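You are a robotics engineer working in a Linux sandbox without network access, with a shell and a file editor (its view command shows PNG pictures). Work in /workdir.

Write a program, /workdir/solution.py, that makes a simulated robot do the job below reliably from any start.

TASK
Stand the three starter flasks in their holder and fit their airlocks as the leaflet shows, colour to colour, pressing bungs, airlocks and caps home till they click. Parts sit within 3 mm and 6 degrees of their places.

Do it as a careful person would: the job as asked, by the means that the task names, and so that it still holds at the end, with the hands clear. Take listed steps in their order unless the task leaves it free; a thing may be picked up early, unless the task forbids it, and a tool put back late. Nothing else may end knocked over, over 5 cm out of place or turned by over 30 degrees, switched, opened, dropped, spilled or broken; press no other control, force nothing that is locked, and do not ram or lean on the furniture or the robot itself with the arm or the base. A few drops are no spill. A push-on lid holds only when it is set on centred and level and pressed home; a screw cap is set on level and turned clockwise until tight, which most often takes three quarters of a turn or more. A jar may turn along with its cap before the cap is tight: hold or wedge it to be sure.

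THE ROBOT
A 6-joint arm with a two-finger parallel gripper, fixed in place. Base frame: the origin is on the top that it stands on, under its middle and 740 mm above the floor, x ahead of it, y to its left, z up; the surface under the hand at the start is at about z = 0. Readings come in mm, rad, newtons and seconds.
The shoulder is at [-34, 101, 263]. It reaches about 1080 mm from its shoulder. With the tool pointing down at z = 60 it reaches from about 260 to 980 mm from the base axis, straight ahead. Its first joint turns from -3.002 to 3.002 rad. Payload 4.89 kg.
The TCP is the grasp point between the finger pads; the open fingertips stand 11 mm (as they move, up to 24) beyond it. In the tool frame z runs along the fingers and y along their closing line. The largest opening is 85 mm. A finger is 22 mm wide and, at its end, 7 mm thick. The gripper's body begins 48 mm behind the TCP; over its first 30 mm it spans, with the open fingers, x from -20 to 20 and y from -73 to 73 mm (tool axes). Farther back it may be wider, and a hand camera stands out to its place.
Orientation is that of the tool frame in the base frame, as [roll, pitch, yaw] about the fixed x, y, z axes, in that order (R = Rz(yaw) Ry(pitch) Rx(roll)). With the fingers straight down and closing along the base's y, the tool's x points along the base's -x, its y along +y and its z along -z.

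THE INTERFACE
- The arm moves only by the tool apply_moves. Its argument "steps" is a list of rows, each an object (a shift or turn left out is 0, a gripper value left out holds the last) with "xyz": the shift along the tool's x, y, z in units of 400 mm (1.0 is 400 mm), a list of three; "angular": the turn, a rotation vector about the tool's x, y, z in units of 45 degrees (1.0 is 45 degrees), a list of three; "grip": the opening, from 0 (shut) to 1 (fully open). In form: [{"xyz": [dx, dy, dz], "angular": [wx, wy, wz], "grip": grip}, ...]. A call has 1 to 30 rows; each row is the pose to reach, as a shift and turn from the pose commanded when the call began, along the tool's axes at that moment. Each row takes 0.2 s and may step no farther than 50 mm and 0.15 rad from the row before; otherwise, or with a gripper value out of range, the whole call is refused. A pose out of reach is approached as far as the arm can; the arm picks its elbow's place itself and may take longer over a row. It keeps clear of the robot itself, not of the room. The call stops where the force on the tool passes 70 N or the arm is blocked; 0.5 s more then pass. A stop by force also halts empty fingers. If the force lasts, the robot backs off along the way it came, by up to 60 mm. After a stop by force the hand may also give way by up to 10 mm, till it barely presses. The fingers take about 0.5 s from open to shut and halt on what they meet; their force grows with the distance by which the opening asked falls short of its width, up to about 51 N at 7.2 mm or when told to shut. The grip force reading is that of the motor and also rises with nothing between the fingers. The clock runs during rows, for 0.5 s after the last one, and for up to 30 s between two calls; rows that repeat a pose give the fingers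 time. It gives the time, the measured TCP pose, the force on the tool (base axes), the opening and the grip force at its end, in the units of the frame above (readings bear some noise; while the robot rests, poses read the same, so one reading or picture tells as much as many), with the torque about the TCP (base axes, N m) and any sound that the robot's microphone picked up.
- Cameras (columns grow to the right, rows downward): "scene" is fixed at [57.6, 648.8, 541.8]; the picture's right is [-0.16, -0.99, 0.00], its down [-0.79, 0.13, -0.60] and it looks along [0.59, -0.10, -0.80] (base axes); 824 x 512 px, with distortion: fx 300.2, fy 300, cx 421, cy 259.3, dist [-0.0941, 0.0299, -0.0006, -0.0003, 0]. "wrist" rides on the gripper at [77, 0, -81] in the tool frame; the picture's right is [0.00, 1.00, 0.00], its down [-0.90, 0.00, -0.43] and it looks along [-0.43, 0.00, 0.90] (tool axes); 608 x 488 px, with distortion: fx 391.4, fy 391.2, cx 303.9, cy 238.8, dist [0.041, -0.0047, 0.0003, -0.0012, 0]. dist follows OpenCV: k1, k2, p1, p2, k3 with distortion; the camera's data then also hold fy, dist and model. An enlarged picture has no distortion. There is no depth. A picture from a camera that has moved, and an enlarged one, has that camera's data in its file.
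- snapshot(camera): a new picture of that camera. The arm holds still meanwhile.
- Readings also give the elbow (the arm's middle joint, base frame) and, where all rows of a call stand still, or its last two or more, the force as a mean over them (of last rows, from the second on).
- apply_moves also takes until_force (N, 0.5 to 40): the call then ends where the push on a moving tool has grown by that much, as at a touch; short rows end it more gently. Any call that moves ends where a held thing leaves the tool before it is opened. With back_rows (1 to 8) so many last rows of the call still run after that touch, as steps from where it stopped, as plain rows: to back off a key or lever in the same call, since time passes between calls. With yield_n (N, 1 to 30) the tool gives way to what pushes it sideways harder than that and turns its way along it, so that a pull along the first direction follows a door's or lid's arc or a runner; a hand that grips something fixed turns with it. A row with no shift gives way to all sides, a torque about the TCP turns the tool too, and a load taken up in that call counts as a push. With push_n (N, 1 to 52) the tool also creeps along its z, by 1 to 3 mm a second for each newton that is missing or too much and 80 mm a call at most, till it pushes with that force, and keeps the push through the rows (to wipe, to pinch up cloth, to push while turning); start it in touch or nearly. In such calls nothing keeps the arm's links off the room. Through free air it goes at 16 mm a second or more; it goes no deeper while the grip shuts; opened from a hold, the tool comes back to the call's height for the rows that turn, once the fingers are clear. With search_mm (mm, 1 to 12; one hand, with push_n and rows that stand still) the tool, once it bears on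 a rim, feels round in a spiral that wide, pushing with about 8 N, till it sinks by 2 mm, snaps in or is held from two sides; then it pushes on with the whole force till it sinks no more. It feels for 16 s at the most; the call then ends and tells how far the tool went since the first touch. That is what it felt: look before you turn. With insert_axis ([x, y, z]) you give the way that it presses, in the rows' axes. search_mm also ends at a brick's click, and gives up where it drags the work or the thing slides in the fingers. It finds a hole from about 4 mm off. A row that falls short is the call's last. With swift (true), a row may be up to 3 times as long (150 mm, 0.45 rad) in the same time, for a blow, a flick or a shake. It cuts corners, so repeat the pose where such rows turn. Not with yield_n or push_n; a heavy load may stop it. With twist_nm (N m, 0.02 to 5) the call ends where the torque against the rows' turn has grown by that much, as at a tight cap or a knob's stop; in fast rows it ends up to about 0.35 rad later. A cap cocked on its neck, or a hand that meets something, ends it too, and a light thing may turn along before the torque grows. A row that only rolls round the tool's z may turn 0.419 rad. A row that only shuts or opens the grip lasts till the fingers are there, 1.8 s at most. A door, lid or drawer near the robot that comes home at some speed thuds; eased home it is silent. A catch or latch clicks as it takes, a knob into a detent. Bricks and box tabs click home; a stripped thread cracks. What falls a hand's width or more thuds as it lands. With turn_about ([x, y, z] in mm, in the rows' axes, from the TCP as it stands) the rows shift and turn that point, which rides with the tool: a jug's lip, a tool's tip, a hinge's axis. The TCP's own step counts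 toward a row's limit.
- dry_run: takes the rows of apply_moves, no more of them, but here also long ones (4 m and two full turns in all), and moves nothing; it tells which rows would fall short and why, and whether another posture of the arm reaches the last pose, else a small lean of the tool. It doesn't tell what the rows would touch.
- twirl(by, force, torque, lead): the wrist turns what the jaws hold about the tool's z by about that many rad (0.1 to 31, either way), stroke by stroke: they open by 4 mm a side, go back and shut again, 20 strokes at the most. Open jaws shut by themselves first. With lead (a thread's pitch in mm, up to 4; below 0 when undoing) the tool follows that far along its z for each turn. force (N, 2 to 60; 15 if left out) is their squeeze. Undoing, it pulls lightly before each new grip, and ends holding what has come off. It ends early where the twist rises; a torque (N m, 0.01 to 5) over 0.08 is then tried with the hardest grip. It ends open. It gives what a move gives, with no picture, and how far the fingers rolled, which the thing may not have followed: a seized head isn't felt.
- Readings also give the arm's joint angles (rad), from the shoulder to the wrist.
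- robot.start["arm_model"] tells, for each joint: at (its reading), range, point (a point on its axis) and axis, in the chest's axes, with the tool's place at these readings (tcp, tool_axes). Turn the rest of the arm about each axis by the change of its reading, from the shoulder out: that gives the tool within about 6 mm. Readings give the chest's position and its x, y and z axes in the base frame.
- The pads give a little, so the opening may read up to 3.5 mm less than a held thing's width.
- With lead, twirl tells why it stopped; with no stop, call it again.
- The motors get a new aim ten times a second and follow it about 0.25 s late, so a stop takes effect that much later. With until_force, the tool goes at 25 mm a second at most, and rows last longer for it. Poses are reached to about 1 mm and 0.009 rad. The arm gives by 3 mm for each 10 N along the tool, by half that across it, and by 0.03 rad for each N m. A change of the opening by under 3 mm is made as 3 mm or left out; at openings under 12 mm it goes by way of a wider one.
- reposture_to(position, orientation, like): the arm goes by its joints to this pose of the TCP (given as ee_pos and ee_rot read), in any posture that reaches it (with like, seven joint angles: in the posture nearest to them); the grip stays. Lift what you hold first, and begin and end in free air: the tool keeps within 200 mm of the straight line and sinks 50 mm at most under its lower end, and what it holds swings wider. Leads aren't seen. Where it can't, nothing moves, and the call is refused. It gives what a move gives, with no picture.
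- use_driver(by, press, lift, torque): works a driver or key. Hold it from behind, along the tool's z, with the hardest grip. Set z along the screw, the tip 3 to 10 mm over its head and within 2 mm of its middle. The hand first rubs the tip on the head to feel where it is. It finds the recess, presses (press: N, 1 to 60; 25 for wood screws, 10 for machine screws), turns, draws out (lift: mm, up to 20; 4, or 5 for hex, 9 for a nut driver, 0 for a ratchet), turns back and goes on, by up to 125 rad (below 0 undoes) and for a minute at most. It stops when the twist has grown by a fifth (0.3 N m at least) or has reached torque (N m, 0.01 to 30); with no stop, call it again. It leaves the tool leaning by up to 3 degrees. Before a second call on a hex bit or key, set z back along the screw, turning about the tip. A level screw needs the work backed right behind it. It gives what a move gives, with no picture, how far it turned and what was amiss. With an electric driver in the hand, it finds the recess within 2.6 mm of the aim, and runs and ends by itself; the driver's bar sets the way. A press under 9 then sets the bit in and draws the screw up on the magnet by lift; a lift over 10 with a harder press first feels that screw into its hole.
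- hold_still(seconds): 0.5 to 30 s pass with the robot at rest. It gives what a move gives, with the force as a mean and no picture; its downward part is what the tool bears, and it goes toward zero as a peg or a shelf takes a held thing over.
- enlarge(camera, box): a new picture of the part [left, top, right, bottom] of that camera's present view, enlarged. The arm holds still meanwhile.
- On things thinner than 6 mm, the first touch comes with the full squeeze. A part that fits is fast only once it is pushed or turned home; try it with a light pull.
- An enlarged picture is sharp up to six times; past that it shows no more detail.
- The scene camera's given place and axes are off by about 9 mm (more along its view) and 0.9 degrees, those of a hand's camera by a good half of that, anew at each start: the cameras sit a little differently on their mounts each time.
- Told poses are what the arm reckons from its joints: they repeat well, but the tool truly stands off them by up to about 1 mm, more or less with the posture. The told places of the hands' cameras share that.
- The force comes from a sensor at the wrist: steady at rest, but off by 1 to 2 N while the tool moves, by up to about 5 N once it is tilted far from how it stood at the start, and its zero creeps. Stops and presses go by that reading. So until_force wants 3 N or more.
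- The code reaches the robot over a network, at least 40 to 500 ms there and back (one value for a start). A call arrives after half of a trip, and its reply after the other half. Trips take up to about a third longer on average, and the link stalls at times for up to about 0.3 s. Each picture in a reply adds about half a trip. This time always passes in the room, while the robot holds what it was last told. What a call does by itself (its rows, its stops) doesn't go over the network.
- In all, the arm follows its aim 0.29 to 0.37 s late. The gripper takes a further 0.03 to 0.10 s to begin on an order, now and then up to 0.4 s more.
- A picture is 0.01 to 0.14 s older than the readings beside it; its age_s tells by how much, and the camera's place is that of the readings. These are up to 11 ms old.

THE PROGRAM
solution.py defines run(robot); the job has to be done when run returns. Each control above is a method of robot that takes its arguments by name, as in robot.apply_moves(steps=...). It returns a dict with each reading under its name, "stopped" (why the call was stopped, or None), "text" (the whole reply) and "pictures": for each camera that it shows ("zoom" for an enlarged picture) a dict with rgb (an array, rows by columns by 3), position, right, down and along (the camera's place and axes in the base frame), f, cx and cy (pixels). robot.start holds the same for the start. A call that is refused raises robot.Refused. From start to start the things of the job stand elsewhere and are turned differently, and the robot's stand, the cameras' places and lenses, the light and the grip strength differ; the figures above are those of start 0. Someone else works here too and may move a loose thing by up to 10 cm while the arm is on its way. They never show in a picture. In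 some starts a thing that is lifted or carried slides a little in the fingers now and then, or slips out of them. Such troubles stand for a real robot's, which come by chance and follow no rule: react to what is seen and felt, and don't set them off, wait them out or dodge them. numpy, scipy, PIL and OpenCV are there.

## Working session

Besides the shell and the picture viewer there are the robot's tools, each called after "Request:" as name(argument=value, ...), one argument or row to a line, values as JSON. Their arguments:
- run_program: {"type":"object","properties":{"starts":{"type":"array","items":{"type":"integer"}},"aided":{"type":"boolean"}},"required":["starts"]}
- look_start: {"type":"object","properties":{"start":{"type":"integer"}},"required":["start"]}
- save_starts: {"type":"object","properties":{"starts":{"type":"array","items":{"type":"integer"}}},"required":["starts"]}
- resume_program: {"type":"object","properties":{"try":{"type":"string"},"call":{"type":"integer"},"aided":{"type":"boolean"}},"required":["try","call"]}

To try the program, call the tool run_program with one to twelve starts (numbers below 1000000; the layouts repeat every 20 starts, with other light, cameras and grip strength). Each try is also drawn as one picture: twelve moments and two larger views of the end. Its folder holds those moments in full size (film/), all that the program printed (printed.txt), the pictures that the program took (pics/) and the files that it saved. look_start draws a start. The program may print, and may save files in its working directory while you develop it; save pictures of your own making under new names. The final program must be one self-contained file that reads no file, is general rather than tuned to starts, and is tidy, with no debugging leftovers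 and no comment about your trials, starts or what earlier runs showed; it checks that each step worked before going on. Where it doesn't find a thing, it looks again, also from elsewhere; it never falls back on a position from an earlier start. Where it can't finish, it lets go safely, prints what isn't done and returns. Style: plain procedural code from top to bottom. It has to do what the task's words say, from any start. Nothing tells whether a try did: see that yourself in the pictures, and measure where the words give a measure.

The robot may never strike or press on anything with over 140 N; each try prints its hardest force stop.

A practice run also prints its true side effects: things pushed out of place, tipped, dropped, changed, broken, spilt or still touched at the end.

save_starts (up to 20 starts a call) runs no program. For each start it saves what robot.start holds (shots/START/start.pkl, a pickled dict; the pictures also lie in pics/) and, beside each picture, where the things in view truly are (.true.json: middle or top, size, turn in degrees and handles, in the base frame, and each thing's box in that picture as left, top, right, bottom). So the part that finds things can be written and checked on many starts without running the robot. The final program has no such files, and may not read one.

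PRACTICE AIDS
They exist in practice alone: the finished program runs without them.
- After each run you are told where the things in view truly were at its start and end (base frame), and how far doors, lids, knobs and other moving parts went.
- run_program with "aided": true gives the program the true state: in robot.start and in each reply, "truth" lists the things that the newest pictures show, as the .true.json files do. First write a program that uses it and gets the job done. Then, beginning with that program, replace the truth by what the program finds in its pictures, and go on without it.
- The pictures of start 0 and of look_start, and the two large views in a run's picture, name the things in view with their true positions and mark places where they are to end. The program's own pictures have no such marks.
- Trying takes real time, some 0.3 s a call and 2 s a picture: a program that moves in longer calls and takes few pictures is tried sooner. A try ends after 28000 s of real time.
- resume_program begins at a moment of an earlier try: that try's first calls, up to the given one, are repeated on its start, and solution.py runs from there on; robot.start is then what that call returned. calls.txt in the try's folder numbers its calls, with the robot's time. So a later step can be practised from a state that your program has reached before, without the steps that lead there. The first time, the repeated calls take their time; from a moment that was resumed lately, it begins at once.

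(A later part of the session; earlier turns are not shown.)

```bash
cd /workdir; cat dev/p1_geometry.py dev/p2_motion.py
```

```text
"""Stand three flasks in their holder, then fit bungs, airlocks, bells and caps, colour to colour.

Lengths are in mm, angles in rad, forces in N. A thing is a dict with its kind, its colour and its
pose: "o" is the middle of its lower end and "R" its axes, of which z runs up through it.
"""
import types

import cv2
import numpy as np
from scipy.sparse.csgraph import dijkstra
from scipy.spatial.transform import Rotation

S = types.SimpleNamespace()  # what is known of the robot and the bench
UP = np.array([0.0, 0.0, 1.0])
COLOURS = ("red", "yellow", "blue")


class Trouble(Exception):
    """A step did not work."""


# ---------------------------------------------------------------- shapes of the things

# Each part is a stack of cones: (lower height, its radius, upper height, its radius, how it looks).
CONES = {
    "flask": [(0, 36, 10, 42.5, "glass"), (10, 42.5, 59.5, 29.45, "glass"), (59.5, 29.45, 81.6, 22.95, "colour"),
              (81.6, 22.95, 103, 17, "glass"), (103, 17, 140, 18.5, "glass")],
    "bung": [(0, 12.3, 6.8, 14.55, "colour"), (6.8, 14.55, 21, 14.55, "colour"), (21, 19.5, 31, 19.5, "colour"),
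             (31, 19.5, 32, 18.5, "colour")],
    "airlock": [(0, 3.45, 8, 4.65, "grey"), (8, 4.65, 28, 4.65, "grey"), (28, 9.6, 35, 17, "grey"),
                (35, 17.65, 48.8, 17.65, "colour"), (48.8, 17.05, 94, 17.05, "grey")],
    "bell": [(0, 11, 40, 11, "grey"), (40, 11, 42, 9, "grey")],
    "cap": [(0, 20.2, 11, 20.2, "colour"), (11, 20.2, 12, 19.2, "colour")],
}
# The outline that the hand keeps clear of: (heights, radii).
OUTLINE = {
    "flask": ((0, 8, 14, 103, 140), (36, 42.5, 42.5, 19, 19)),
    "bung": ((0, 18, 32), (14, 19.5, 19.5)),
    "airlock": ((0, 25, 33, 94), (4.5, 5, 17, 17)),
    "bell": ((0, 42), (11, 11)),
    "cap": ((0, 12), (20.2, 20.2)),
}
PITCH, POCKET_FLOOR, HOLDER_TOP = 108.0, 6.0, 22.0
STAND_SIZE = np.array([184.0, 56.0, 36.0])
LEAFLET_WIDTH, LEAFLET_LENGTH, LEAFLET_LEAN = 420.0, 297.0, 0.47
# The holder's x runs from red to blue and its y toward the wall. The arm stays short of the wall
# and above the gear that stands at both ends of the bench: boxes as (low corner, high corner).
WALL = 440.0
BENCH_GEAR = [((470, -30, 0), (640, 160, 106)), ((640, -20, 0), (1300, 440, 275)),
              ((-1100, -360, 0), (-600, 0, 250))]
UNSEEN = [((-420, -350, 0), (640, 440, 150)), ((-340, 240, 0), (300, 440, 275))]  # until it has been looked at
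WORK_AREA = ((-470.0, -350.0), (520.0, 420.0))


def unit(v):
    return v / np.linalg.norm(v, axis=-1, keepdims=True)


def turn(rotation_vector):
    return Rotation.from_rotvec(rotation_vector).as_matrix()


def turn_vector(R):
    return Rotation.from_matrix(R).as_rotvec()


def angle_between(a, b):
    return np.arccos(np.clip(np.sum(unit(a) * unit(b), -1), -1, 1))


def align(a, b):
    """The smallest turn that takes direction a to direction b."""
    normal = np.cross(a, b)
    if np.linalg.norm(normal) < 1e-9:
        normal = np.cross(a, [0.6, 0.48, 0.64])
    return turn(unit(normal) * angle_between(a, b))


def level(yaw):
    return np.array([np.cos(yaw), np.sin(yaw), 0.0])


def new_thing(kind, colour, o, R):
    return {"kind": kind, "colour": colour, "o": np.array(o, float), "R": R, "state": "loose"}


def known_things():
    """All things whose place is known, but for the bells that are inside their airlocks."""
    return [S.holder] + S.fixtures + [part for part in S.parts if part["state"] != "lost"
                                      and (part["kind"], part["state"]) != ("bell", "fitted")]


def name_of(thing):
    return "bell" if thing["kind"] == "bell" else f"{thing['colour']} {thing['kind']}"


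def axis_of(thing):
    return thing["R"][:, 2]


def length_of(thing):
    return OUTLINE[thing["kind"]][0][-1]


def on_axis(thing, height):
    return thing["o"] + height * axis_of(thing)


def middle_of(thing):
    return on_axis(thing, length_of(thing) / 2)


def to_world(thing, points):
    return thing["o"] + np.asarray(points, float) @ thing["R"].T


def to_local(thing, points):
    return (points - thing["o"]) @ thing["R"]


def circle(radius, height, count):
    a = np.arange(count) * 2 * np.pi / count
    return np.stack([radius * np.cos(a), radius * np.sin(a), np.full(count, float(height))], 1)


def pocket_x(colour):
    return (COLOURS.index(colour) - 1) * PITCH


def box_distance(points, low, high):
    d = np.maximum(np.asarray(low) - points, points - np.asarray(high))
    return np.linalg.norm(np.maximum(d, 0), axis=-1) + np.minimum(d.max(-1), 0)


def distance_to(thing, points):
    """About how far the points lie outside a thing."""
    p = to_local(thing, points)
    if thing["kind"] == "holder":
        block = box_distance(p, (-163, -69, -20), (163, 55, HOLDER_TOP))
        brackets = box_distance(p, (-185, -20, -20), (185, 20, 12))
        across = np.hypot(p[..., 0] - PITCH * np.clip(np.round(p[..., 0] / PITCH), -1, 1), p[..., 1])
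        return np.maximum(np.minimum(block, brackets), np.minimum(41 - across, p[..., 2] - POCKET_FLOOR))
    if thing["kind"] == "stand":
        return box_distance(p, STAND_SIZE * (-0.5, -0.5, -1), STAND_SIZE * (0.5, 0.5, 1))
    if thing["kind"] == "leaflet":
        block = box_distance(p, (-LEAFLET_WIDTH / 2 - 4, -6, -20), (LEAFLET_WIDTH / 2 + 4, 200, 270))
        return np.maximum(block, p[..., 2] * np.sin(LEAFLET_LEAN) - p[..., 1] * np.cos(LEAFLET_LEAN) - 6)
    heights, radii = OUTLINE[thing["kind"]]
    out = np.hypot(p[..., 0], p[..., 1]) - np.interp(p[..., 2], heights, radii)
    beyond = np.maximum(-p[..., 2], p[..., 2] - heights[-1])
    return np.hypot(np.maximum(out, 0), np.maximum(beyond, 0)) + np.minimum(np.maximum(out, beyond), 0)


def skin(thing):
    """Points on a part's surface, in its own axes."""
    heights, radii = OUTLINE[thing["kind"]]
    levels = np.union1d(heights, np.arange(0, heights[-1], 24))
    return np.vstack([circle(np.interp(h, heights, radii), h, 12) for h in levels])


# ---------------------------------------------------------------- the arm

SHOULDER = np.array([60.0, 0.0, 263.0])
UPPER_ARM, FOREARM, SIDE_OFFSET, WRIST_OFFSET, TOOL_LENGTH = 425.0, 392.0, 134.0, 100.0, 242.0
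JOINT_LOW = np.array([-2.9, -1.6, 0.16, -1.1, 0.35, -2.98])
JOINT_HIGH = np.array([2.9, 1.9, 2.8, 4.7, 2.79, 2.98])
# Balls that cover the links: (along the upper arm, along the forearm, sideways, along the wrist, radius).
ARM_BALLS = np.array(
    [(x, 0, 138, 0, 56) for x in range(85, 426, 68)]
    + [(425, 0, n, 0, 58) for n in (50, 95)]
    + [(425, x, 7, 0, 46) for x in range(0, 393, 49)]
    + [(425, 392, n, 0, 44) for n in (50, 95)]
    + [(425, 392, 134, u, 44) for u in (20, 60, 100)], float)


def arm_axes(q):
    """For rows of joint angles: the directions of the links, the TCP and the tool's axes."""
    base, shoulder, elbow, pitch, swing, roll = (q[:, i:i + 1] for i in range(6))
    ahead = np.hstack([np.cos(base), np.sin(base), 0 * base])
    side = np.cross(UP, ahead)
    upper = np.sin(shoulder) * ahead + np.cos(shoulder) * UP
    fore = np.sin(shoulder + elbow) * ahead + np.cos(shoulder + elbow) * UP
    wrist = np.cos(shoulder + elbow - pitch) * ahead - np.sin(shoulder + elbow - pitch) * UP
    z = np.cos(swing) * side + np.sin(swing) * np.cross(side, wrist)
    x = -wrist * np.cos(roll) - np.cross(z, wrist) * np.sin(roll)
    p = SHOULDER + UPPER_ARM * upper + FOREARM * fore + SIDE_OFFSET * side + WRIST_OFFSET * wrist + TOOL_LENGTH * z
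    return np.stack([upper, fore, side, wrist], 1), p, np.stack([x, np.cross(z, x), z], -1)


def joints_for(p, R):
    """Joint angles for rows of tool poses, with the elbow up; NaN where a pose is out of reach."""
    x, z = R[..., 0], R[..., 2]
    w = p - TOOL_LENGTH * z - SHOULDER
    with np.errstate(invalid="ignore"):
        base = np.arctan2(w[..., 1], w[..., 0]) - np.arcsin(SIDE_OFFSET / np.hypot(w[..., 0], w[..., 1]))
        ahead = np.stack([np.cos(base), np.sin(base), 0 * base], -1)
        dip = np.arctan2(-np.sum(z * ahead, -1), -z[..., 2])
        wrist = np.cos(dip)[..., None] * ahead - np.sin(dip)[..., None] * UP
        out, up = np.sum((w - WRIST_OFFSET * wrist) * ahead, -1), (w - WRIST_OFFSET * wrist)[..., 2]
        elbow = np.arccos((out ** 2 + up ** 2 - UPPER_ARM ** 2 - FOREARM ** 2) / (2 * UPPER_ARM * FOREARM))
        shoulder = np.arctan2(out, up) - np.arctan2(FOREARM * np.sin(elbow), UPPER_ARM + FOREARM * np.cos(elbow))
        swing = np.arccos(np.sum(z * np.cross(UP, ahead), -1))
    roll = np.arctan2(np.sum(np.cross(x, wrist) * z, -1), -np.sum(wrist * x, -1))
    q = np.stack([base, shoulder, elbow, shoulder + elbow - dip, swing, roll], -1)
    centre = (JOINT_LOW + JOINT_HIGH) / 2
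    return (q - centre + np.pi) % (2 * np.pi) - np.pi + centre


def in_range(q):
    return np.all((q >= JOINT_LOW) & (q <= JOINT_HIGH), -1)


def fingertip(opening):
    """How far the fingertips stand beyond the TCP."""
    return np.interp(opening, (0, 20, 30, 41, 60, 85), (23.7, 24, 23.3, 22.2, 18.6, 11))


def hand_balls(opening):
    """Balls that cover the hand, as (x, y, z, radius) in the tool's axes; the 24 of the fingers come first."""
    y, z = opening / 2, fingertip(opening)
    fingers = [(x * (11 - r), side * (y + r), z - back, r) for side in (-1, 1) for x in (-1, 0, 1)
               for back, r in ((3, 3.2), (9, 5.6), (19, 6.8), (31, 7))]
    links = [(x, side * (y + out), z - back, r) for side in (-1, 1) for x in (-7, 7)
             for out, back, r in ((11, 42, 11), (19, 54, 13))]
    knuckles = [(x, side * 44, depth, 19) for side in (-1, 1) for x in (-4, 4) for depth in (-62, -92)]
    body = [(0, 0, -72, 26), (0, 0, -105, 41), (0, 0, -140, 43), (0, 0, -175, 44), (0, 0, -215, 44),
            (82, 0, -92, 28), (50, 0, -110, 24), (-36, 0, -88, 22), (-36, 0, -104, 22)]
    return np.array(fingers + links + knuckles + body, float)


def clearance(q, opening, held=None, touching=()):
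    """For rows of joint angles: how far the fingers and their load stay from all that they aren't meant to be
    touching, and how far the rest of the arm stays from everything."""
    links, p, R = arm_axes(q)
    hand = hand_balls(opening)
    fine = 24
    if held is not None:
        points = to_world(held, skin(held))
        hand = np.vstack([np.c_[points, np.zeros(len(points))], hand])
        fine += len(points)
    hand_points = p[:, None] + hand[:, :3] @ R.transpose(0, 2, 1)
    arm_points = SHOULDER + ARM_BALLS[:, :4] @ links
    points = np.concatenate([hand_points, arm_points], 1)
    radii = np.r_[hand[:, 3], ARM_BALLS[:, 4]]

    # Gaps count several times over where the hand has to come close: to the table, and to what it handles.
    bench = to_local(S.holder, points)
    d = points[..., 2] - radii
    d[:, :fine] = 4 * d[:, :fine] + 2
    d = np.minimum(d, WALL - bench[..., 1] - radii)
    for low, high in S.keep_out:
        d = np.minimum(d, box_distance(bench, low, high) - radii)
    d = np.minimum(d, box_distance(points, (-135, -215, -20), (155, 147, 102)) - radii)  # the robot's foot
    d = np.minimum(d, np.hypot(points[..., 0] + 90, points[..., 1] + 170) - 35 - radii)  # and its mast
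    for thing in known_things():
        if thing is not S.held:
            handled = any(thing is other for other in touching)
            near = points[..., 2] - radii < (330 if thing["kind"] == "leaflet" else thing["o"][2] + 200)
            near[:, :fine] &= not handled
            gaps = distance_to(thing, points[near]) - radii[np.nonzero(near)[1]]
            d[near] = np.minimum(d[near], gaps * (3 if handled and thing["kind"] in CONES else 1))

    own = np.r_[:fine:5, fine:len(hand)]
    gaps = np.linalg.norm(hand_points[:, own, None] - arm_points[:, None, :16], axis=-1)
    gaps = (gaps - hand[own, 3, None] - ARM_BALLS[:16, 4]).min((1, 2))
    pedestal = (np.hypot(hand_points[..., 0] - SHOULDER[0], hand_points[..., 1]) - 75 - hand[:, 3]).min(1)
    return d[:, :fine].min(1), np.minimum.reduce([d[:, fine:].min(1), gaps - 6, pedestal])


# ---------------------------------------------------------------- moving

ROW_MM, ROW_RAD = 47.0, 0.14
JOINT_LEVER = np.array([800.0, 700.0, 520.0, 330.0, 330.0, 260.0])
TRAVEL_MARGIN = 18.0


def set_pose(p, R):
    S.p, S.R = p, R
    if S.held is not None:
        S.held["o"], S.held["R"] = p + R @ S.grasp["o"], R @ S.grasp["R"]


def note(reply):
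    """Keep a reply's readings."""
    S.reply = reply
    set_pose(np.array(reply["ee_pos"], float), Rotation.from_euler("xyz", reply["ee_rot"]).as_matrix())
    S.force = np.array(reply["wrist_force"], float)
    S.width = reply["grip_width"]
    S.clicked = S.clicked or any(sound in str(reply.get("heard")) for sound in ("snap", "click"))


def send(poses, **options):
    """Take the tool through the poses; False if it was stopped or fell short."""
    for first in range(0, len(poses), 30):
        batch = poses[first:first + 30]
        rows = [{"xyz": (S.aim_R.T @ (p - S.aim_p) / 400).tolist(),
                 "angular": (turn_vector(S.aim_R.T @ R) / (np.pi / 4)).tolist(),
                 "grip": S.opening / 85} for p, R in batch]
        try:
            note(S.robot.apply_moves(steps=rows, **options))
        except S.robot.Refused as refusal:
            raise Trouble(f"a move was refused ({refusal})")
        S.aim_p, S.aim_R = batch[-1]
        if S.reply["stopped"] or "out of reach" in S.reply["text"]:
            S.aim_p, S.aim_R = S.p, S.R
            return False
    return True


def straight(p0, R0, p1, R1, step):
    """Poses along a straight line, without its first."""
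    twist = turn_vector(R1 @ R0.T)
    count = int(max(1, np.ceil(np.linalg.norm(p1 - p0) / step), np.ceil(np.linalg.norm(twist) / ROW_RAD)))
    return [(p0 + s * (p1 - p0), turn(s * twist) @ R0) for s in np.arange(1, count + 1) / count]


def slide(p, R=None, step=25.0, **options):
    """Take the tool's aim straight to a pose."""
    return send(straight(S.aim_p, S.aim_R, p, S.aim_R if R is None else R, step), **options)


def steer(p, R, **options):
    """Take the tool itself straight to a pose, allowing for how far it now stands off its aim."""
    return slide(p + S.aim_p - S.p, R @ S.R.T @ S.aim_R, **options)


def set_opening(opening):
    S.opening = float(np.clip(opening, 0, 85))
    send([(S.aim_p, S.aim_R)])


def travel_slack(q):
    """For rows of joint angles, by how much three needs of free travel are exceeded: to keep clear of things, to
    pass over the loose ones wherever they may have been moved, and to keep a held flask upright."""
    fingers, rest = clearance(q, max(S.width, S.opening), S.grasp)
    _, p, R = arm_axes(q)
    points = hand_balls(S.width)[:, :3] if S.held is None else to_world(S.grasp, skin(S.grasp))
    flasks_about = S.held is None and any(part["kind"] == "flask" and part["state"] != "fitted" for part in S.parts)
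    height = p[:, 2] + (R[:, 2] @ points.T).min(1) - (145 if flasks_about else 50)
    upright = 0 * height
    if S.held is not None and S.held["kind"] == "flask":
        upright = 200 * (0.2 - angle_between(R @ axis_of(S.grasp), UP))
    return np.stack([np.minimum(fingers, rest + 4) - TRAVEL_MARGIN, height, upright], 1)


def way_stations(ends, spread, count):
    """Postures to travel by: above and inside both ends, or else scattered between them."""
    if count:
        share = S.random.uniform(-0.1, 1.1, (count, 1))
        q = ends[0] + share * (ends[1] - ends[0]) + spread * S.random.normal(size=(count, 6))
        _, p, R = arm_axes(np.clip(q, JOINT_LOW, JOINT_HIGH))
        p[:, 2] = S.random.uniform(min(arm_axes(ends)[1][:, 2]), 480, count)
        if S.held is not None and S.held["kind"] == "flask":
            R = np.array([align(r @ axis_of(S.grasp), UP) @ r for r in R])
    else:
        _, p, R = arm_axes(ends)
        moves = [(up, inward) for up in (0, 35, 80, 140, 220) for inward in (0, 110, 240) if up or inward]
        p = np.vstack([p + up * UP - inward * unit((p - SHOULDER) * (1, 1, 0)) for up, inward in moves])
        R = np.vstack([R] * len(moves))
    q = joints_for(p, R)
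    q = q[in_range(q)]
    return q[travel_slack(q).min(1) >= 0] if len(q) else q


def find_route(start, goal):
    """Postures that lead clear of everything from start to goal, or None."""
    nodes = ends = np.array([start, goal])
    at_ends = travel_slack(ends) - (1, 3, 3)
    checked = {}

    def is_free(a, b):
        q = np.linspace(nodes[a], nodes[b], int(np.linalg.norm((nodes[a] - nodes[b]) * JOINT_LEVER) / 20) + 3)
        from_ends = np.linalg.norm((q[:, None] - ends) * JOINT_LEVER, axis=-1)
        needed = (at_ends + from_ends[..., None] * (0.08, 0.3, 0.1)).min(1)
        return np.all(travel_slack(q) >= np.minimum(needed, 0))

    for spread, count in ((0, 0), (0.25, 60), (0.5, 120), (0.9, 200)):
        nodes = np.vstack([nodes, way_stations(ends, spread, count)])
        cost = np.linalg.norm((nodes[:, None] - nodes) * JOINT_LEVER, axis=-1) + 60
        for (a, b), free in checked.items():
            if not free:
                cost[a, b] = cost[b, a] = 0
        for _ in range(150):
            before = dijkstra(cost, indices=0, return_predecessors=True)[1]
            if before[1] < 0:
                break
            path = [1]
            while path[0] != 0:
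                path.insert(0, before[path[0]])
            for a, b in zip(path, path[1:]):
                if (a, b) not in checked:
                    checked[a, b] = is_free(a, b)
                if not checked[a, b]:
                    cost[a, b] = cost[b, a] = 0
                    break
            else:
                return nodes[path]
    return None


def travel(p, R):
    """Take the tool to a pose in free air, round whatever is in the way."""
    route = find_route(joints_for(S.aim_p, S.aim_R), joints_for(p, R))
    if route is None:
        raise Trouble("no free way for the arm")
    poses = []
    for a, b in zip(route, route[1:]):
        _, points, axes = arm_axes(np.linspace(a, b, 41))
        shifts = np.linalg.norm(np.diff(points, axis=0), axis=1) / ROW_MM
        turns = np.linalg.norm(turn_vector(axes[1:] @ axes[:-1].transpose(0, 2, 1)), axis=1) / ROW_RAD
        effort = np.r_[0, np.cumsum(np.maximum(shifts, turns) + 1e-6)]
        shares = np.interp(np.linspace(0, effort[-1], int(effort[-1] * 1.02) + 2)[1:], effort, np.linspace(0, 1, 41))
        _, points, axes = arm_axes(a + shares[:, None] * (b - a))
        poses += list(zip(points, axes)) + [(points[-1], axes[-1])]
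    if not send(poses[:-1]):
        raise Trouble(f"the arm was stopped on its way ({S.reply['stopped'] or 'out of reach'})")
    if np.linalg.norm(S.p - S.aim_p) > 5 or np.linalg.norm(turn_vector(S.R @ S.aim_R.T)) > 0.03:
        S.aim_p, S.aim_R = S.p, S.R


def viewpoint(target, distance, away_from=()):
    """A tool pose that shows the target to the hand's camera, from steeply above and not from the given directions."""
    tilts, bearings, rolls = np.meshgrid(np.radians([4, 14, 24, 34, 44, 54]), np.arange(12) * np.pi / 6,
                                         np.arange(12) * np.pi / 6)
    tilts, bearings, rolls = tilts.ravel(), bearings.ravel(), rolls.ravel()
    outward = np.stack([np.sin(tilts) * np.cos(bearings), np.sin(tilts) * np.sin(bearings), np.cos(tilts)], 1)
    right = unit(np.cross(outward, np.stack([np.cos(rolls), np.sin(rolls), 0 * rolls], 1)))
    R = np.stack([right, np.cross(-outward, right), -outward], -1) @ turn([-0.1, 0, 0]) @ S.camera_axes
    p = target + distance * outward - R @ S.camera_place
    q = joints_for(p, R)
    cost = np.linalg.norm((q - joints_for(S.aim_p, S.aim_R)) * JOINT_LEVER, axis=1) + 900 * tilts
    for direction in away_from:
        cost += 3000 * np.maximum(0.55 - angle_between(outward, direction), 0)
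    order = [i for i in np.argsort(cost) if in_range(q[i])]
    for i in order[:300]:
        sight = target + np.arange(70, distance, 15)[:, None] * outward[i]
        blocked = any(distance_to(thing, sight).min() < 12 < distance_to(thing, target)
                      for thing in known_things() if thing is not S.held)
        if not blocked and np.all(travel_slack(q[i:i + 1]) >= (8, 0, 0)):
            return p[i], R[i]
    raise Trouble("no place to look from")
```

```bash
cd /workdir; cat dev/p3_vision.py
```

```text
# ---------------------------------------------------------------- pictures

# How a face looks. The first four are told by their colour; "glass" may look like anything.
LOOKS = ("red", "yellow", "blue", "grey", "bare", "glass", "hidden")
GREY, BARE, GLASS, HIDDEN = range(3, 7)
TABLE_CHROMA = np.array([0.27, 0.30])


def prepare(raw, on_hand):
    """A picture without distortion, with its camera's data."""
    lens = np.array([[raw["f"], 0, raw["cx"]], [0, raw.get("fy", raw["f"]), raw["cy"]], [0, 0, 1]], float)
    size = raw["rgb"].shape[1::-1]
    u, v = cv2.initUndistortRectifyMap(lens, np.array(raw.get("dist", [0] * 5), float), None, lens, size, cv2.CV_32F)
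    left, _, right = np.linalg.svd(np.array([raw["right"], raw["down"], raw["along"]], float))
    axes, place = left @ right, np.array(raw["position"], float)
    tool = axes.T @ S.camera_axes
    return {"rgb": cv2.remap(raw["rgb"].astype(np.float32), u, v, cv2.INTER_CUBIC, None, cv2.BORDER_REPLICATE),
            "outside": (u < 1) | (v < 1) | (u > size[0] - 2) | (v > size[1] - 2),
            "f": lens.diagonal()[:2], "centre": lens[:2, 2], "place": place, "axes": axes,
            "hand": (place - tool @ S.camera_place, tool, S.width) if on_hand else None}


def chroma(pic):
    rgb = np.log(np.maximum(cv2.GaussianBlur(pic["rgb"], (0, 0), 0.7), 0) + 4)
    return rgb[..., :2] - rgb[..., 1:]


def classify(pic, cast):
    """Add, for each look, a map from 0 to 1 of where the picture shows it."""
    u, v = np.moveaxis(chroma(pic) - cast, -1, 0)
    light = cv2.GaussianBlur(pic["rgb"].max(-1), (0, 0), 0.7)
    lit = (light - 28) / 16
    margins = [np.minimum.reduce([(u - v - 0.3) / 0.2, (u - 0.35) / 0.2, lit]),
               np.minimum.reduce([(v - u - 0.3) / 0.2, (0.33 + 0.06 * v - u) / 0.08, lit]),
               np.minimum.reduce([(-u - v - 0.33) / 0.14, lit]),
               np.minimum.reduce([(0.35 - u - v) / 0.14, (0.11 + u + v) / 0.1, (0.2 - abs(u - v)) / 0.1, (light - 55) / 25])]
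    pic["maps"] = np.stack([np.clip(m + 0.5, 0, 1) for m in margins], -1).astype(np.float32)
    pic["light"] = light
    return pic


def take_picture():
    """A new picture from the hand; its camera's pose also tells the tool's pose more finely than the readings."""
    pic = prepare(S.robot.snapshot(camera="wrist")["pictures"]["wrist"], True)
    set_pose(*pic["hand"][:2])
    return classify(pic, S.cast)


def camera(pic):
    """The place of a picture's camera, and its right, down and along as rows."""
    if pic["hand"] is None:
        return pic["place"], pic["axes"]
    return pic["place"] + S.mount[:3] @ pic["axes"], turn(S.mount[3:]).T @ pic["axes"]


def pixels(pic, seen):
    """Where points that are given in the camera's axes show in the picture."""
    return pic["centre"] + pic["f"] * seen[..., :2] / np.maximum(seen[..., 2:], 8)


def project(pic, points):
    place, axes = camera(pic)
    return pixels(pic, (points - place) @ axes.T)


def at_height(pic, pixel, z):
    """The point at height z that shows at a pixel."""
    place, axes = camera(pic)
    ray = np.r_[(pixel - pic["centre"]) / pic["f"], 1] @ axes
    return place + ray * (z - place[2]) / min(ray[2], -1e-3)


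def sample(image, points, outside=0):
    points = points.astype(np.float32)
    return cv2.remap(image, points[..., 0], points[..., 1], cv2.INTER_LINEAR, None, cv2.BORDER_CONSTANT, outside)


def corners(low, high):
    return np.array([(x, y, z) for x in (low[0], high[0]) for y in (low[1], high[1]) for z in (low[2], high[2])], float)


def faces_of(thing):
    """The convex pieces of a thing as (points in its own axes, look)."""
    key = thing["kind"], thing["colour"]
    if key not in S.faces:
        if thing["kind"] == "holder":
            faces = [(circle(29.4, POCKET_FLOOR + 0.2, 48) + (pocket_x(c), 0, 0), c) for c in COLOURS]
            faces += [(corners((-36, -67, HOLDER_TOP), (36, -49, HOLDER_TOP)) + (pocket_x(c), 0, 0), c) for c in COLOURS]
            faces += [(corners((164, -17, 0), (188, 17, 8)) * (side, 1, 1), "glass") for side in (-1, 1)]
        elif thing["kind"] == "stand":
            faces = [(corners(STAND_SIZE * (-0.5, -0.5, 0), STAND_SIZE * (0.5, 0.5, 1)), "bare")]
        elif thing["kind"] == "leaflet":
            sheet = corners((-LEAFLET_WIDTH / 2, 0, 0), (LEAFLET_WIDTH / 2, 0, LEAFLET_LENGTH))
            faces = [(sheet @ turn([-LEAFLET_LEAN, 0, 0]).T, "grey")]
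        else:
            faces = [(np.vstack([circle(r0, h0, 40), circle(r1, h1, 40)]), thing["colour"] if look == "colour" else look)
                     for h0, r0, h1, r1, look in CONES[thing["kind"]]]
        S.faces[key] = [(points, LOOKS.index(look)) for points, look in faces]
    return S.faces[key]


def fill(image, outline, value):
    cv2.fillConvexPoly(image, np.round(np.clip(outline, -2e4, 2e4) * 16).astype(np.int32), value, cv2.LINE_8, 4)


def hull_order(points):
    return cv2.convexHull(points.astype(np.float32), returnPoints=False)[:, 0]


def hand_mask(pic):
    """Where a picture shows nothing, or the robot's own fingers."""
    mask = pic["outside"].astype(np.uint8)
    if pic["hand"] is not None:
        p, R, width = pic["hand"]
        y, z, slack = width / 2, fingertip(width), S.mount_slack
        pad = np.vstack([corners((-11 - slack, y - slack, z - 39), (11 + slack, y + 7 + slack, z + slack / 2)),
                         corners((-8 - slack, y, z - 39), (8 + slack, y + 14 + slack, z - 10))])
        link = np.vstack([corners((-12 - slack, y + 4, z - 42), (12 + slack, y + 15 + slack, z - 34)),
                          corners((-15 - slack, y + 10, z - 58), (15 + slack, y + 30 + slack, z - 46)),
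                          corners((-19 - slack, y / 2 + 4, -56), (19 + slack, y / 2 + 20, -50))])
        for piece in (pad, link):
            for side in (-1, 1):
                outline = project(pic, p + (piece * (1, side, 1)) @ R.T)
                fill(mask, outline[hull_order(outline)], 1)
    return mask > 0


def outlines(pic, things):
    """The things' faces in a picture, farthest first, as (thing, look, outline in pixels, outline in space)."""
    place, axes = camera(pic)
    size = np.array(pic["outside"].shape[::-1])
    found = []
    for thing in things:
        squash = min(S.width / 39, 1) if thing is S.held and thing["kind"] == "bung" else 1
        for points, look in faces_of(thing):
            points = to_world(thing, points * (1, squash, 1))
            seen = (points - place) @ axes.T
            flat = pixels(pic, seen)
            if seen[:, 2].max() > 20 and np.all(flat.max(0) > 0) and np.all(flat.min(0) < size):
                order = hull_order(flat)
                depth = np.linalg.norm(points.mean(0) - place) + 1e4 * (thing["kind"] not in CONES)
                found.append((depth, thing, look, flat[order], points[order]))
    return [face[1:] for face in sorted(found, key=lambda face: -face[0])]


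def draw(pic, things):
    """The picture as it is expected: the number of the face at each pixel, the faces, and each number's look."""
    faces = outlines(pic, things)
    numbers = np.zeros(pic["outside"].shape, np.uint8)
    for number, (_, _, outline, _) in enumerate(faces, 1):
        fill(numbers, outline, number)
    numbers[hand_mask(pic)] = len(faces) + 1
    return numbers, faces, np.array([BARE] + [face[1] for face in faces] + [HIDDEN])


# ---------------------------------------------------------------- measuring by edges

def find_edges(pic, drawing, things, reach):
    """Points on the things' expected edges, the edges' normals, and how far out along these they really show."""
    numbers, faces, looks = drawing
    ours = np.array([False] + [any(face[0] is thing for thing in things) for face in faces] + [False])

    def number_at(points):
        return cv2.remap(numbers, points[None].astype(np.float32), None, cv2.INTER_NEAREST, None,
                         cv2.BORDER_CONSTANT, len(faces) + 1)[0]

    found = []
    for number in np.flatnonzero(ours):
        _, look, outline, points = faces[number - 1]
        sides = np.roll(outline, -1, 0) - outline
        ends = np.cumsum(np.linalg.norm(sides, axis=1))
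        if ends[-1] < 8:
            continue
        steps = np.arange(0.5, ends[-1], max(2.5, ends[-1] / 150))
        side = np.searchsorted(ends, steps)
        share = (ends[side] - steps) / np.linalg.norm(sides[side], axis=1)
        points = share[:, None] * points[side] + (1 - share[:, None]) * np.roll(points, -1, 0)[side]
        flat, normal = project(pic, points), unit(sides[side] @ [[0, -1], [1, 0]])
        beyond = number_at(flat + 2.2 * normal)
        keep = number_at(flat - 0.8 * normal) == number
        keep &= (looks[beyond] != look) | ((look == GREY) & ~ours[beyond])
        keep &= (look < BARE) | (ours[beyond] & (looks[beyond] < BARE))
        for distance in (2.2, 3 + reach, -3 - reach):
            keep &= looks[number_at(flat + distance * normal)] != HIDDEN
        found.append((points[keep], normal[keep], np.full(keep.sum(), look), looks[beyond][keep]))
    if sum(len(face[0]) for face in found) < 6:
        return np.zeros((0, 3)), np.zeros((0, 2)), np.zeros(0)
    points, normal, inner, outer = (np.concatenate(column) for column in zip(*found))

    sign = (inner[:, None] == np.arange(4)).astype(float) - (outer[:, None] == np.arange(4))
    return locate_edges(pic, pic["maps"], sign, (inner == GREY) & (outer >= GREY), points, normal, reach)


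def finger_edges(pic, reach):
    """The same for the far sides and the ends of the finger pads."""
    p, R, width = pic["hand"]
    y, z = width / 2, fingertip(width)
    points, normals = [], []
    for side in (-1, 1):
        middle = project(pic, p + R @ (0, side * y, z - 15))
        for a, b in (((-11, side * y, z - 30), (-11, side * y, z - 7)), ((-5, side * y, z), (5, side * y, z))):
            points.append(p + np.linspace(a, b, 10) @ R.T)
            first, last = project(pic, points[-1][[0, -1]])
            normal = unit((last - first) @ [[0, -1], [1, 0]])
            normals += [normal * np.sign(normal @ (first - middle))] * 10
    dark = np.clip(3 - 4 * pic["light"] / np.median(pic["light"]), 0, 1)
    return locate_edges(pic, dark, np.ones((40, 1)), np.zeros(40, bool), np.vstack(points), np.array(normals), reach)


def locate_edges(pic, maps, sign, pale, points, normal, reach):
    """Search along each normal for the step down in a signed sum of maps; at pale points any contrast counts too."""
    flat = project(pic, points)
    along = np.arange(-reach - 3, reach + 3.1, 0.5)

    def steps_in(image):
        profile = sample(image, flat[:, None] + along[:, None] * normal[:, None])
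        total = np.cumsum(profile.reshape(len(flat), len(along), -1), 1)
        return (2 * total[:, 6:-6] - total[:, :-12] - total[:, 12:]) / 6

    step = np.sum(steps_in(maps) * sign[:, None], -1)
    contrast = np.linalg.norm(steps_in(pic["rgb"]), axis=-1) / (sample(pic["light"], flat[None]).T + 20)
    step[pale] = 0.2 * step[pale] + 0.9 * (contrast / (contrast + 0.12))[pale]
    best = np.argmax(step * (1 - 0.3 * (along[6:-6] / reach) ** 2), 1)
    offset = along[6:-6][best] + 0.25

    # The edge lies where the colour is half way between those on its two sides.
    rgb = sample(pic["rgb"], flat[:, None] + (offset[:, None] + np.arange(-3, 3.1, 0.5))[..., None] * normal[:, None])
    inside, outside = rgb[:, :3].mean(1, keepdims=True), rgb[:, -3:].mean(1, keepdims=True)
    mix = np.sum((rgb - outside) * (inside - outside), -1) / (np.sum((inside - outside) ** 2, -1) + 1)
    fine = 0.5 * np.clip(mix[:, 2:-2], -0.2, 1.2).sum(1) - 2.25
    keep = step[np.arange(len(best)), best] > 0.35
    return points[keep], normal[keep], (offset + np.clip(fine, -1.5, 1.5))[keep]


def freedom(things, pivot, frame, shifts, turns):
    """Things that move as one: by about these shifts along a frame's axes, and these turns about them at a pivot."""
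    return {"things": things, "pivot": np.array(pivot, float), "frame": frame,
            "spread": np.r_[np.broadcast_to(shifts, 3), np.broadcast_to(turns, 3)] + 1e-6}


def adjust(pics, groups, reaches=(10, 5, 3, 2), calibrate=False):
    """Move the groups, and the camera on its mount if asked, till their edges fit; gives each one's fitting points."""
    spread = np.concatenate([group["spread"] for group in groups] + [calibrate * np.repeat([5, 0.012], 3) + 1e-6])
    moved = np.r_[np.zeros(6 * len(groups)), calibrate * S.mount]
    others = [thing for thing in known_things() if not any(thing is t for g in groups for t in g["things"])]
    fitting = np.zeros(len(groups), int)
    for reach in reaches:
        rows, offsets, weights, owners = [], [], [], []
        for pic in pics:
            place, axes = camera(pic)
            drawing = draw(pic, others + [thing for group in groups for thing in group["things"]])
            edges = [find_edges(pic, drawing, group["things"], reach) for group in groups]
            for i, (points, normal, offset) in enumerate(edges + ([finger_edges(pic, 2 * reach)] if calibrate else [])):
                seen = (points - place) @ axes.T
                normal = normal * pic["f"] / seen[:, 2:]
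                slope = np.c_[normal, -np.sum(normal * seen[:, :2], 1) / seen[:, 2]]
                row = np.zeros((len(points), len(spread)))
                if i < len(groups):
                    lever, frame = points - groups[i]["pivot"], groups[i]["frame"]
                    row[:, 6 * i:6 * i + 6] = np.c_[slope @ axes @ frame, np.cross(lever, slope @ axes) @ frame]
                row[:, -6:] = -np.c_[slope, np.cross(seen, slope)]
                rows.append(row * spread)
                offsets.append(offset)
                weights.append(np.full(len(points), 4 / (1 + len(points) / 40)))
                owners.append(np.full(len(points), i))
        rows, offsets, weights, owners = (np.concatenate(column) for column in (rows, offsets, weights, owners))
        misfit = 0 * offsets
        for tolerance in np.geomspace(reach, max(0.7, reach / 5), 6):
            weighted = rows.T * weights / (1 + (misfit / tolerance) ** 2) ** 2
            step = np.linalg.solve(weighted @ rows + np.eye(len(spread)), weighted @ offsets - moved / spread)
            misfit = offsets - rows @ step
        step *= spread
        moved += step
        for i, group in enumerate(groups):
            shift, twist = group["frame"] @ step[6 * i:6 * i + 3], turn(group["frame"] @ step[6 * i + 3:6 * i + 6])
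            for thing in group["things"]:
                thing["o"] = group["pivot"] + shift + twist @ (thing["o"] - group["pivot"])
                thing["R"] = twist @ thing["R"]
            group["pivot"] = group["pivot"] + shift
            fitting[i] = np.sum(abs(misfit[owners == i]) < 1.2)
        if calibrate:
            S.mount = moved[-6:].copy()
    return fitting


# ---------------------------------------------------------------- finding things

def top_view(pics, images, grid):
    """The mean of the pictures' images at the points of a grid in space; 0 where none of them sees."""
    total, count = 0, 0
    for pic, image in zip(pics, images):
        flat = project(pic, grid)
        seen = 1 - sample(hand_mask(pic).astype(np.float32), flat, 1)[..., None]
        total, count = total + seen * sample(image, flat).reshape(*grid.shape[:2], -1), count + seen
    return (total / np.maximum(count, 1)).astype(np.float32)


def best_match(view, grid, pattern, radius, yaws):
    """The place and turn at which a pattern fits all layers of a top view best, and how well."""
    cell = np.linalg.norm(grid[1, 0] - grid[0, 0])
    x, y = np.mgrid[-int(radius / cell):int(radius / cell) + 1, -int(radius / cell):int(radius / cell) + 1] * cell
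    best = (-np.inf,)
    for yaw in yaws:
        weights = pattern(x * np.cos(yaw) + y * np.sin(yaw), y * np.cos(yaw) - x * np.sin(yaw))
        fits = [cv2.filter2D(view[..., i], -1, w.astype(np.float32), borderType=cv2.BORDER_CONSTANT)
                for i, w in enumerate(weights)]
        fit = np.prod(np.maximum(fits, 0.02), 0) ** (1 / len(fits))
        if fit.max() > best[0]:
            best = fit.max(), grid[np.unravel_index(fit.argmax(), fit.shape)] * (1, 1, 0), yaw
    return best


def share(region):
    return region / max(region.sum(), 1)


def holder_pattern(x, y):
    weights = []
    for colour in COLOURS:
        radius, along = np.hypot(x - pocket_x(colour), y), abs(x - pocket_x(colour))
        label = (along < 36) & (abs(y + 58) < 9)
        around = ((radius > 35) & (radius < 44)) | ((along < 50) & (abs(y + 79) < 6)) | ((abs(along - 50) < 7) & (abs(y + 58) < 9))
        weights.append((share(radius < 29) + share(label) - 2 * share(around)) / 2)
    return weights


def grid_of(low, high, z, cell):
    x, y = np.mgrid[low[0]:high[0]:cell, low[1]:high[1]:cell]
    return np.stack([x, y, 0 * x + z], -1)


def find_holder(pics, low=(-500, -1100), high=(1150, 1100), cell=6.0):
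    grid = grid_of(low, high, 13, cell)
    tints = [np.clip(chroma(pic) @ [[1, -1.6, -0.9], [-1, 1, -0.9]] + (0, 0.1, 0), 0, 1) for pic in pics]
    view = top_view(pics, [tint.astype(np.float32) for tint in tints], grid)
    fit, place, yaw = best_match(view, grid, holder_pattern, 180, np.radians(np.arange(0, 360, 3)))
    return fit, new_thing("holder", None, place, turn(yaw * UP))


def stand_pattern(x, y):
    holes = [np.hypot(x - place, y) for place in (-66, 0, 66)]
    body, around = (abs(x) < 90) & (abs(y) < 26), (abs(x) < 105) & (abs(y) < 41)
    return [share((r > 8) & (r < 14)) - share(r < 4.5) for r in holes] + [2 * share(body) - 2 * share(around & ~body)]


def leaflet_pattern(x, y):
    sheet = (abs(x) < LEAFLET_WIDTH / 2) & (y > 0) & (y < 45)
    before = (abs(x) < LEAFLET_WIDTH / 2) & (y < 0) & (y > -25)
    beside = (abs(abs(x) - LEAFLET_WIDTH / 2 - 20) < 20) & (y > 0) & (y < 45)
    return [share(sheet) - 0.7 * share(before) - 0.3 * share(beside)]


def find_fixtures(pics):
    """Find the leaflet and the airlock stand, which the hand has to keep clear of."""
    yaw = np.arctan2(S.holder["R"][1, 0], S.holder["R"][0, 0])
    wood = [np.clip(np.log((pic["light"] + 1) / cv2.blur(pic["light"] + 1, (99, 99))), -0.7, 0.3)
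            * (1 - pic["maps"].max(-1)) for pic in pics]
    searches = [("leaflet", 3, 5.0, [pic["maps"][..., GREY] for pic in pics], leaflet_pattern, 260, range(-30, 31, 2)),
                ("stand", STAND_SIZE[2], 2.5, [np.dstack([light] * 4) for light in wood], stand_pattern, 115, range(-90, 90, 3))]
    S.fixtures = []
    for kind, z, cell, images, pattern, radius, turns in searches:
        grid = to_world(S.holder, grid_of(*WORK_AREA, z, cell))
        fit, place, angle = best_match(top_view(pics, images, grid), grid, pattern, radius, np.radians(turns))
        if fit > 0.2:
            S.fixtures.append(new_thing(kind, None, place, turn((yaw + angle) * UP)))
            if kind == "leaflet":
                adjust(pics, [on_table(S.fixtures[-1])], (14, 8, 4))


def on_table(thing, shift=12):
    return freedom([thing], thing["o"], np.eye(3), (shift, shift, 0), (0, 0, 0.1 * (thing["kind"] not in CONES)))


def at_rest(thing):
    """The ways in which a loose part may stand off its present pose."""
    axis = axis_of(thing)
    if abs(axis[2]) > 0.95 and (thing["kind"] == "airlock" or thing["kind"] == "flask" and thing["o"][2] > 3):
        return freedom([thing], middle_of(thing), np.eye(3), (12, 12, 3), (0.08, 0.08, 0))
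    if abs(axis[2]) > 0.95:
        return on_table(thing)
    along = unit(axis * (1, 1, 0))
    tipped = thing["kind"] == "airlock" and not thing.get("flat")
    return freedom([thing], middle_of(thing), np.stack([along, np.cross(UP, along), UP], 1),
                   (12, 12, 6 * tipped), (0, 0.25 * tipped, 0.25))


def backdrop(pic, thing):
    """For each look: where a picture speaks for or against a thing, where else it shows the look, and what is open."""
    numbers, faces, looks = draw(pic, [other for other in known_things() if other is not thing])
    covering = np.array([False] + [face[0]["kind"] in CONES for face in faces] + [True])[numbers]
    layers = {}
    for look in {look for _, look in faces_of(thing) if look < BARE}:
        taken = cv2.dilate((covering | (looks[numbers] == look) | (looks[numbers] == GLASS)).astype(np.uint8),
                           np.ones((3, 3))) > 0
        shown = pic["maps"][..., look]
        lettering = cv2.dilate(pic["maps"][..., GREY], np.ones((2, 2))) if thing["kind"] == "flask" else 0
        against = np.where(covering, 0, np.maximum(1 - shown - lettering, 0))
        layers[look] = np.dstack([np.where(taken, 0, shown), against]).astype(np.float32)
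    return layers


def match(pic, layers, thing, search):
    """How like a thing the picture is at the best shift within a search range, how much of it shows, and that shift."""
    faces = outlines(pic, [thing])
    if not faces:
        return 0, 0, np.zeros(2)
    every = np.vstack([face[2] for face in faces])
    low, high = np.floor(every.min(0)) - 10, np.ceil(every.max(0)) + 10
    if max(high - low) > 700:
        return 0, 0, np.zeros(2)
    expected = np.full((high - low).astype(int)[::-1], BARE, np.uint8)
    for _, look, outline, _ in faces:
        fill(expected, outline - low, look)
    move = np.array([[1, 0, search - low[0]], [0, 1, search - low[1]]], float)
    fits, amounts = [], []
    for look, layer in layers.items():
        region = (expected == look).astype(np.uint8)
        rim = (cv2.dilate(region, np.ones((9, 9))) > cv2.dilate(region, np.ones((3, 3)))) & (expected != GLASS)
        patch = cv2.warpAffine(layer, move, tuple((high - low).astype(int) + 2 * search), flags=cv2.INTER_NEAREST)
        pro, contra, stray = (cv2.matchTemplate(patch[..., i], share(part).astype(np.float32), cv2.TM_CCORR)
                              for i, part in ((0, region), (1, region), (0, rim)))
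        amounts.append(pro + contra)
        fits.append((pro - contra) / np.maximum(pro + contra, 0.4) - stray)
    fit = np.mean(fits, 0)
    at = np.unravel_index(fit.argmax(), fit.shape)
    return fit[at], np.mean(amounts, 0)[at], np.array(at[::-1]) - search


def hole_mismatch(pic, thing):
    """1 where a bung's top shows no hole or a cap's top shows one, else 0."""
    top = length_of(thing)
    if thing["kind"] not in ("bung", "cap") or angle_between(camera(pic)[0] - thing["o"], axis_of(thing)) > 0.9:
        return 0
    inner, outer = (sample(pic["light"], project(pic, to_world(thing, circle(r, top - 1, 12)))[None]) for r in (2.5, 12))
    return float((np.percentile(inner, 30) < 0.72 * np.median(outer)) != (thing["kind"] == "bung"))


def likeness(pics, thing, backdrops=None):
    """How like a thing at its pose the pictures are, from -1 to 1, and how many full views of it they amount to."""
    total, amount = 0, 0
    for pic, layers in zip(pics, backdrops or [backdrop(pic, thing) for pic in pics]):
        fit, shown, _ = match(pic, layers, thing, 2)
        total, amount = total + shown * (fit - 0.5 * hole_mismatch(pic, thing)), amount + shown
    return total / max(amount, 0.3), amount


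def resting_poses(kind, place, fallen):
    """The ways in which a part may rest near a place: (its axis, the height of its lower end's middle)."""
    grounds = [0, POCKET_FLOOR + 2, HOLDER_TOP] if distance_to(S.holder, place * (1, 1, 0)) < 25 else [0]
    rises, height = {"flask": (-0.18, 43.6), "bung": (0.33, 11.3), "airlock": (0, 17), "bell": (0, 11), "cap": (0, 20.2)}[kind]
    lying = [(np.cos(rises) * level(yaw) + np.sin(rises) * UP, height) for yaw in np.arange(24) * np.pi / 12]
    if kind == "airlock":
        poses = lying + [(-UP, 94)] * fallen
        if any(thing["kind"] == "stand" and distance_to(thing, place) < 25 for thing in S.fixtures):
            poses.append((UP, 8))
    else:
        poses = [(UP, 0)] + (lying + [(-UP, 32)] * (kind == "bung")) * fallen
    return [(axis, z + ground) for axis, z in poses for ground in (grounds if fallen or kind in ("flask", "airlock") else [0])]


def find_part(pics, thing, near=None, fallen=False):
    """Look for a part in the pictures, everywhere or near a place; True if it was found, and then it has its pose."""
    kind = thing["kind"]
    mark = {"flask": 69, "bung": 24, "airlock": 42, "bell": 24, "cap": 8}[kind]  # the height of its coloured middle
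    look = GREY if kind == "bell" else LOOKS.index(thing["colour"])
    backdrops = [backdrop(pic, thing) for pic in pics]
    guesses = []
    for pic, layers in zip(pics, backdrops):
        blobs = cv2.morphologyEx((layers[look][..., 0] > 0.5).astype(np.uint8), cv2.MORPH_OPEN, np.ones((2, 2)))
        _, _, stats, centres = cv2.connectedComponentsWithStats(cv2.dilate(blobs, np.ones((3, 3))))
        for (_, _, width, height, area), centre in zip(stats[1:], centres[1:]):
            place = at_height(pic, centre, mark if kind == "flask" else 20)
            scale = pic["f"][0] / np.linalg.norm(place - camera(pic)[0])
            bench = to_local(S.holder, place)[:2]
            if not 120 < area / scale ** 2 < 15000 or np.any(bench < WORK_AREA[0]) or np.any(bench > WORK_AREA[1]):
                continue
            if near is not None and np.linalg.norm((place - near)[:2]) > 190:
                continue
            found = []
            for axis, z in resting_poses(kind, place, fallen):
                guess = dict(thing, R=align(UP, axis), flat=False)
                guess["o"] = at_height(pic, centre, z + mark * axis[2]) - mark * axis
                search = int(max(width, height) / 2 + (20 if kind == "flask" else 4) * scale)
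                fit, _, shift = match(pic, layers, guess, min(search, 90))
                guess["o"] = at_height(pic, centre + shift, z + mark * axis[2]) - mark * axis
                found.append((fit - 0.5 * hole_mismatch(pic, guess), guess))
            guesses += [g for g in sorted(found, key=lambda g: -g[0])[:3] if g[0] > 0.05]
    guesses = [guess for _, guess in sorted(guesses, key=lambda g: -g[0])[:24]]
    guesses.sort(key=lambda guess: -weigh(*likeness(pics, guess, backdrops)))
    best, before = (0.25, None), dict(thing)
    for guess in guesses[:3]:
        thing.update(guess)
        adjust(pics, [at_rest(thing)], (8, 4, 2))
        best = max(best, (weigh(*likeness(pics, thing, backdrops)), dict(thing)), key=lambda b: b[0])
    thing.update(best[1] or before)
    if best[1] is not None:
        thing["state"] = "loose"
        level_out(pics, thing)
    return best[1] is not None


def weigh(fit, amount):
    return fit * amount / (amount + 0.3)


def level_out(pics, thing):
    """An airlock that all but lies flat on the table does lie flat."""
    if thing["kind"] == "airlock" and abs(axis_of(thing)[2]) < 0.1 and on_axis(thing, 64)[2] < 19.5:
        middle, axis = on_axis(thing, 64), unit(axis_of(thing) * (1, 1, 0))
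        thing.update(o=np.r_[middle[:2], 17] - 64 * axis, R=align(UP, axis), flat=True)
        adjust(pics, [at_rest(thing)], (3, 2))
```

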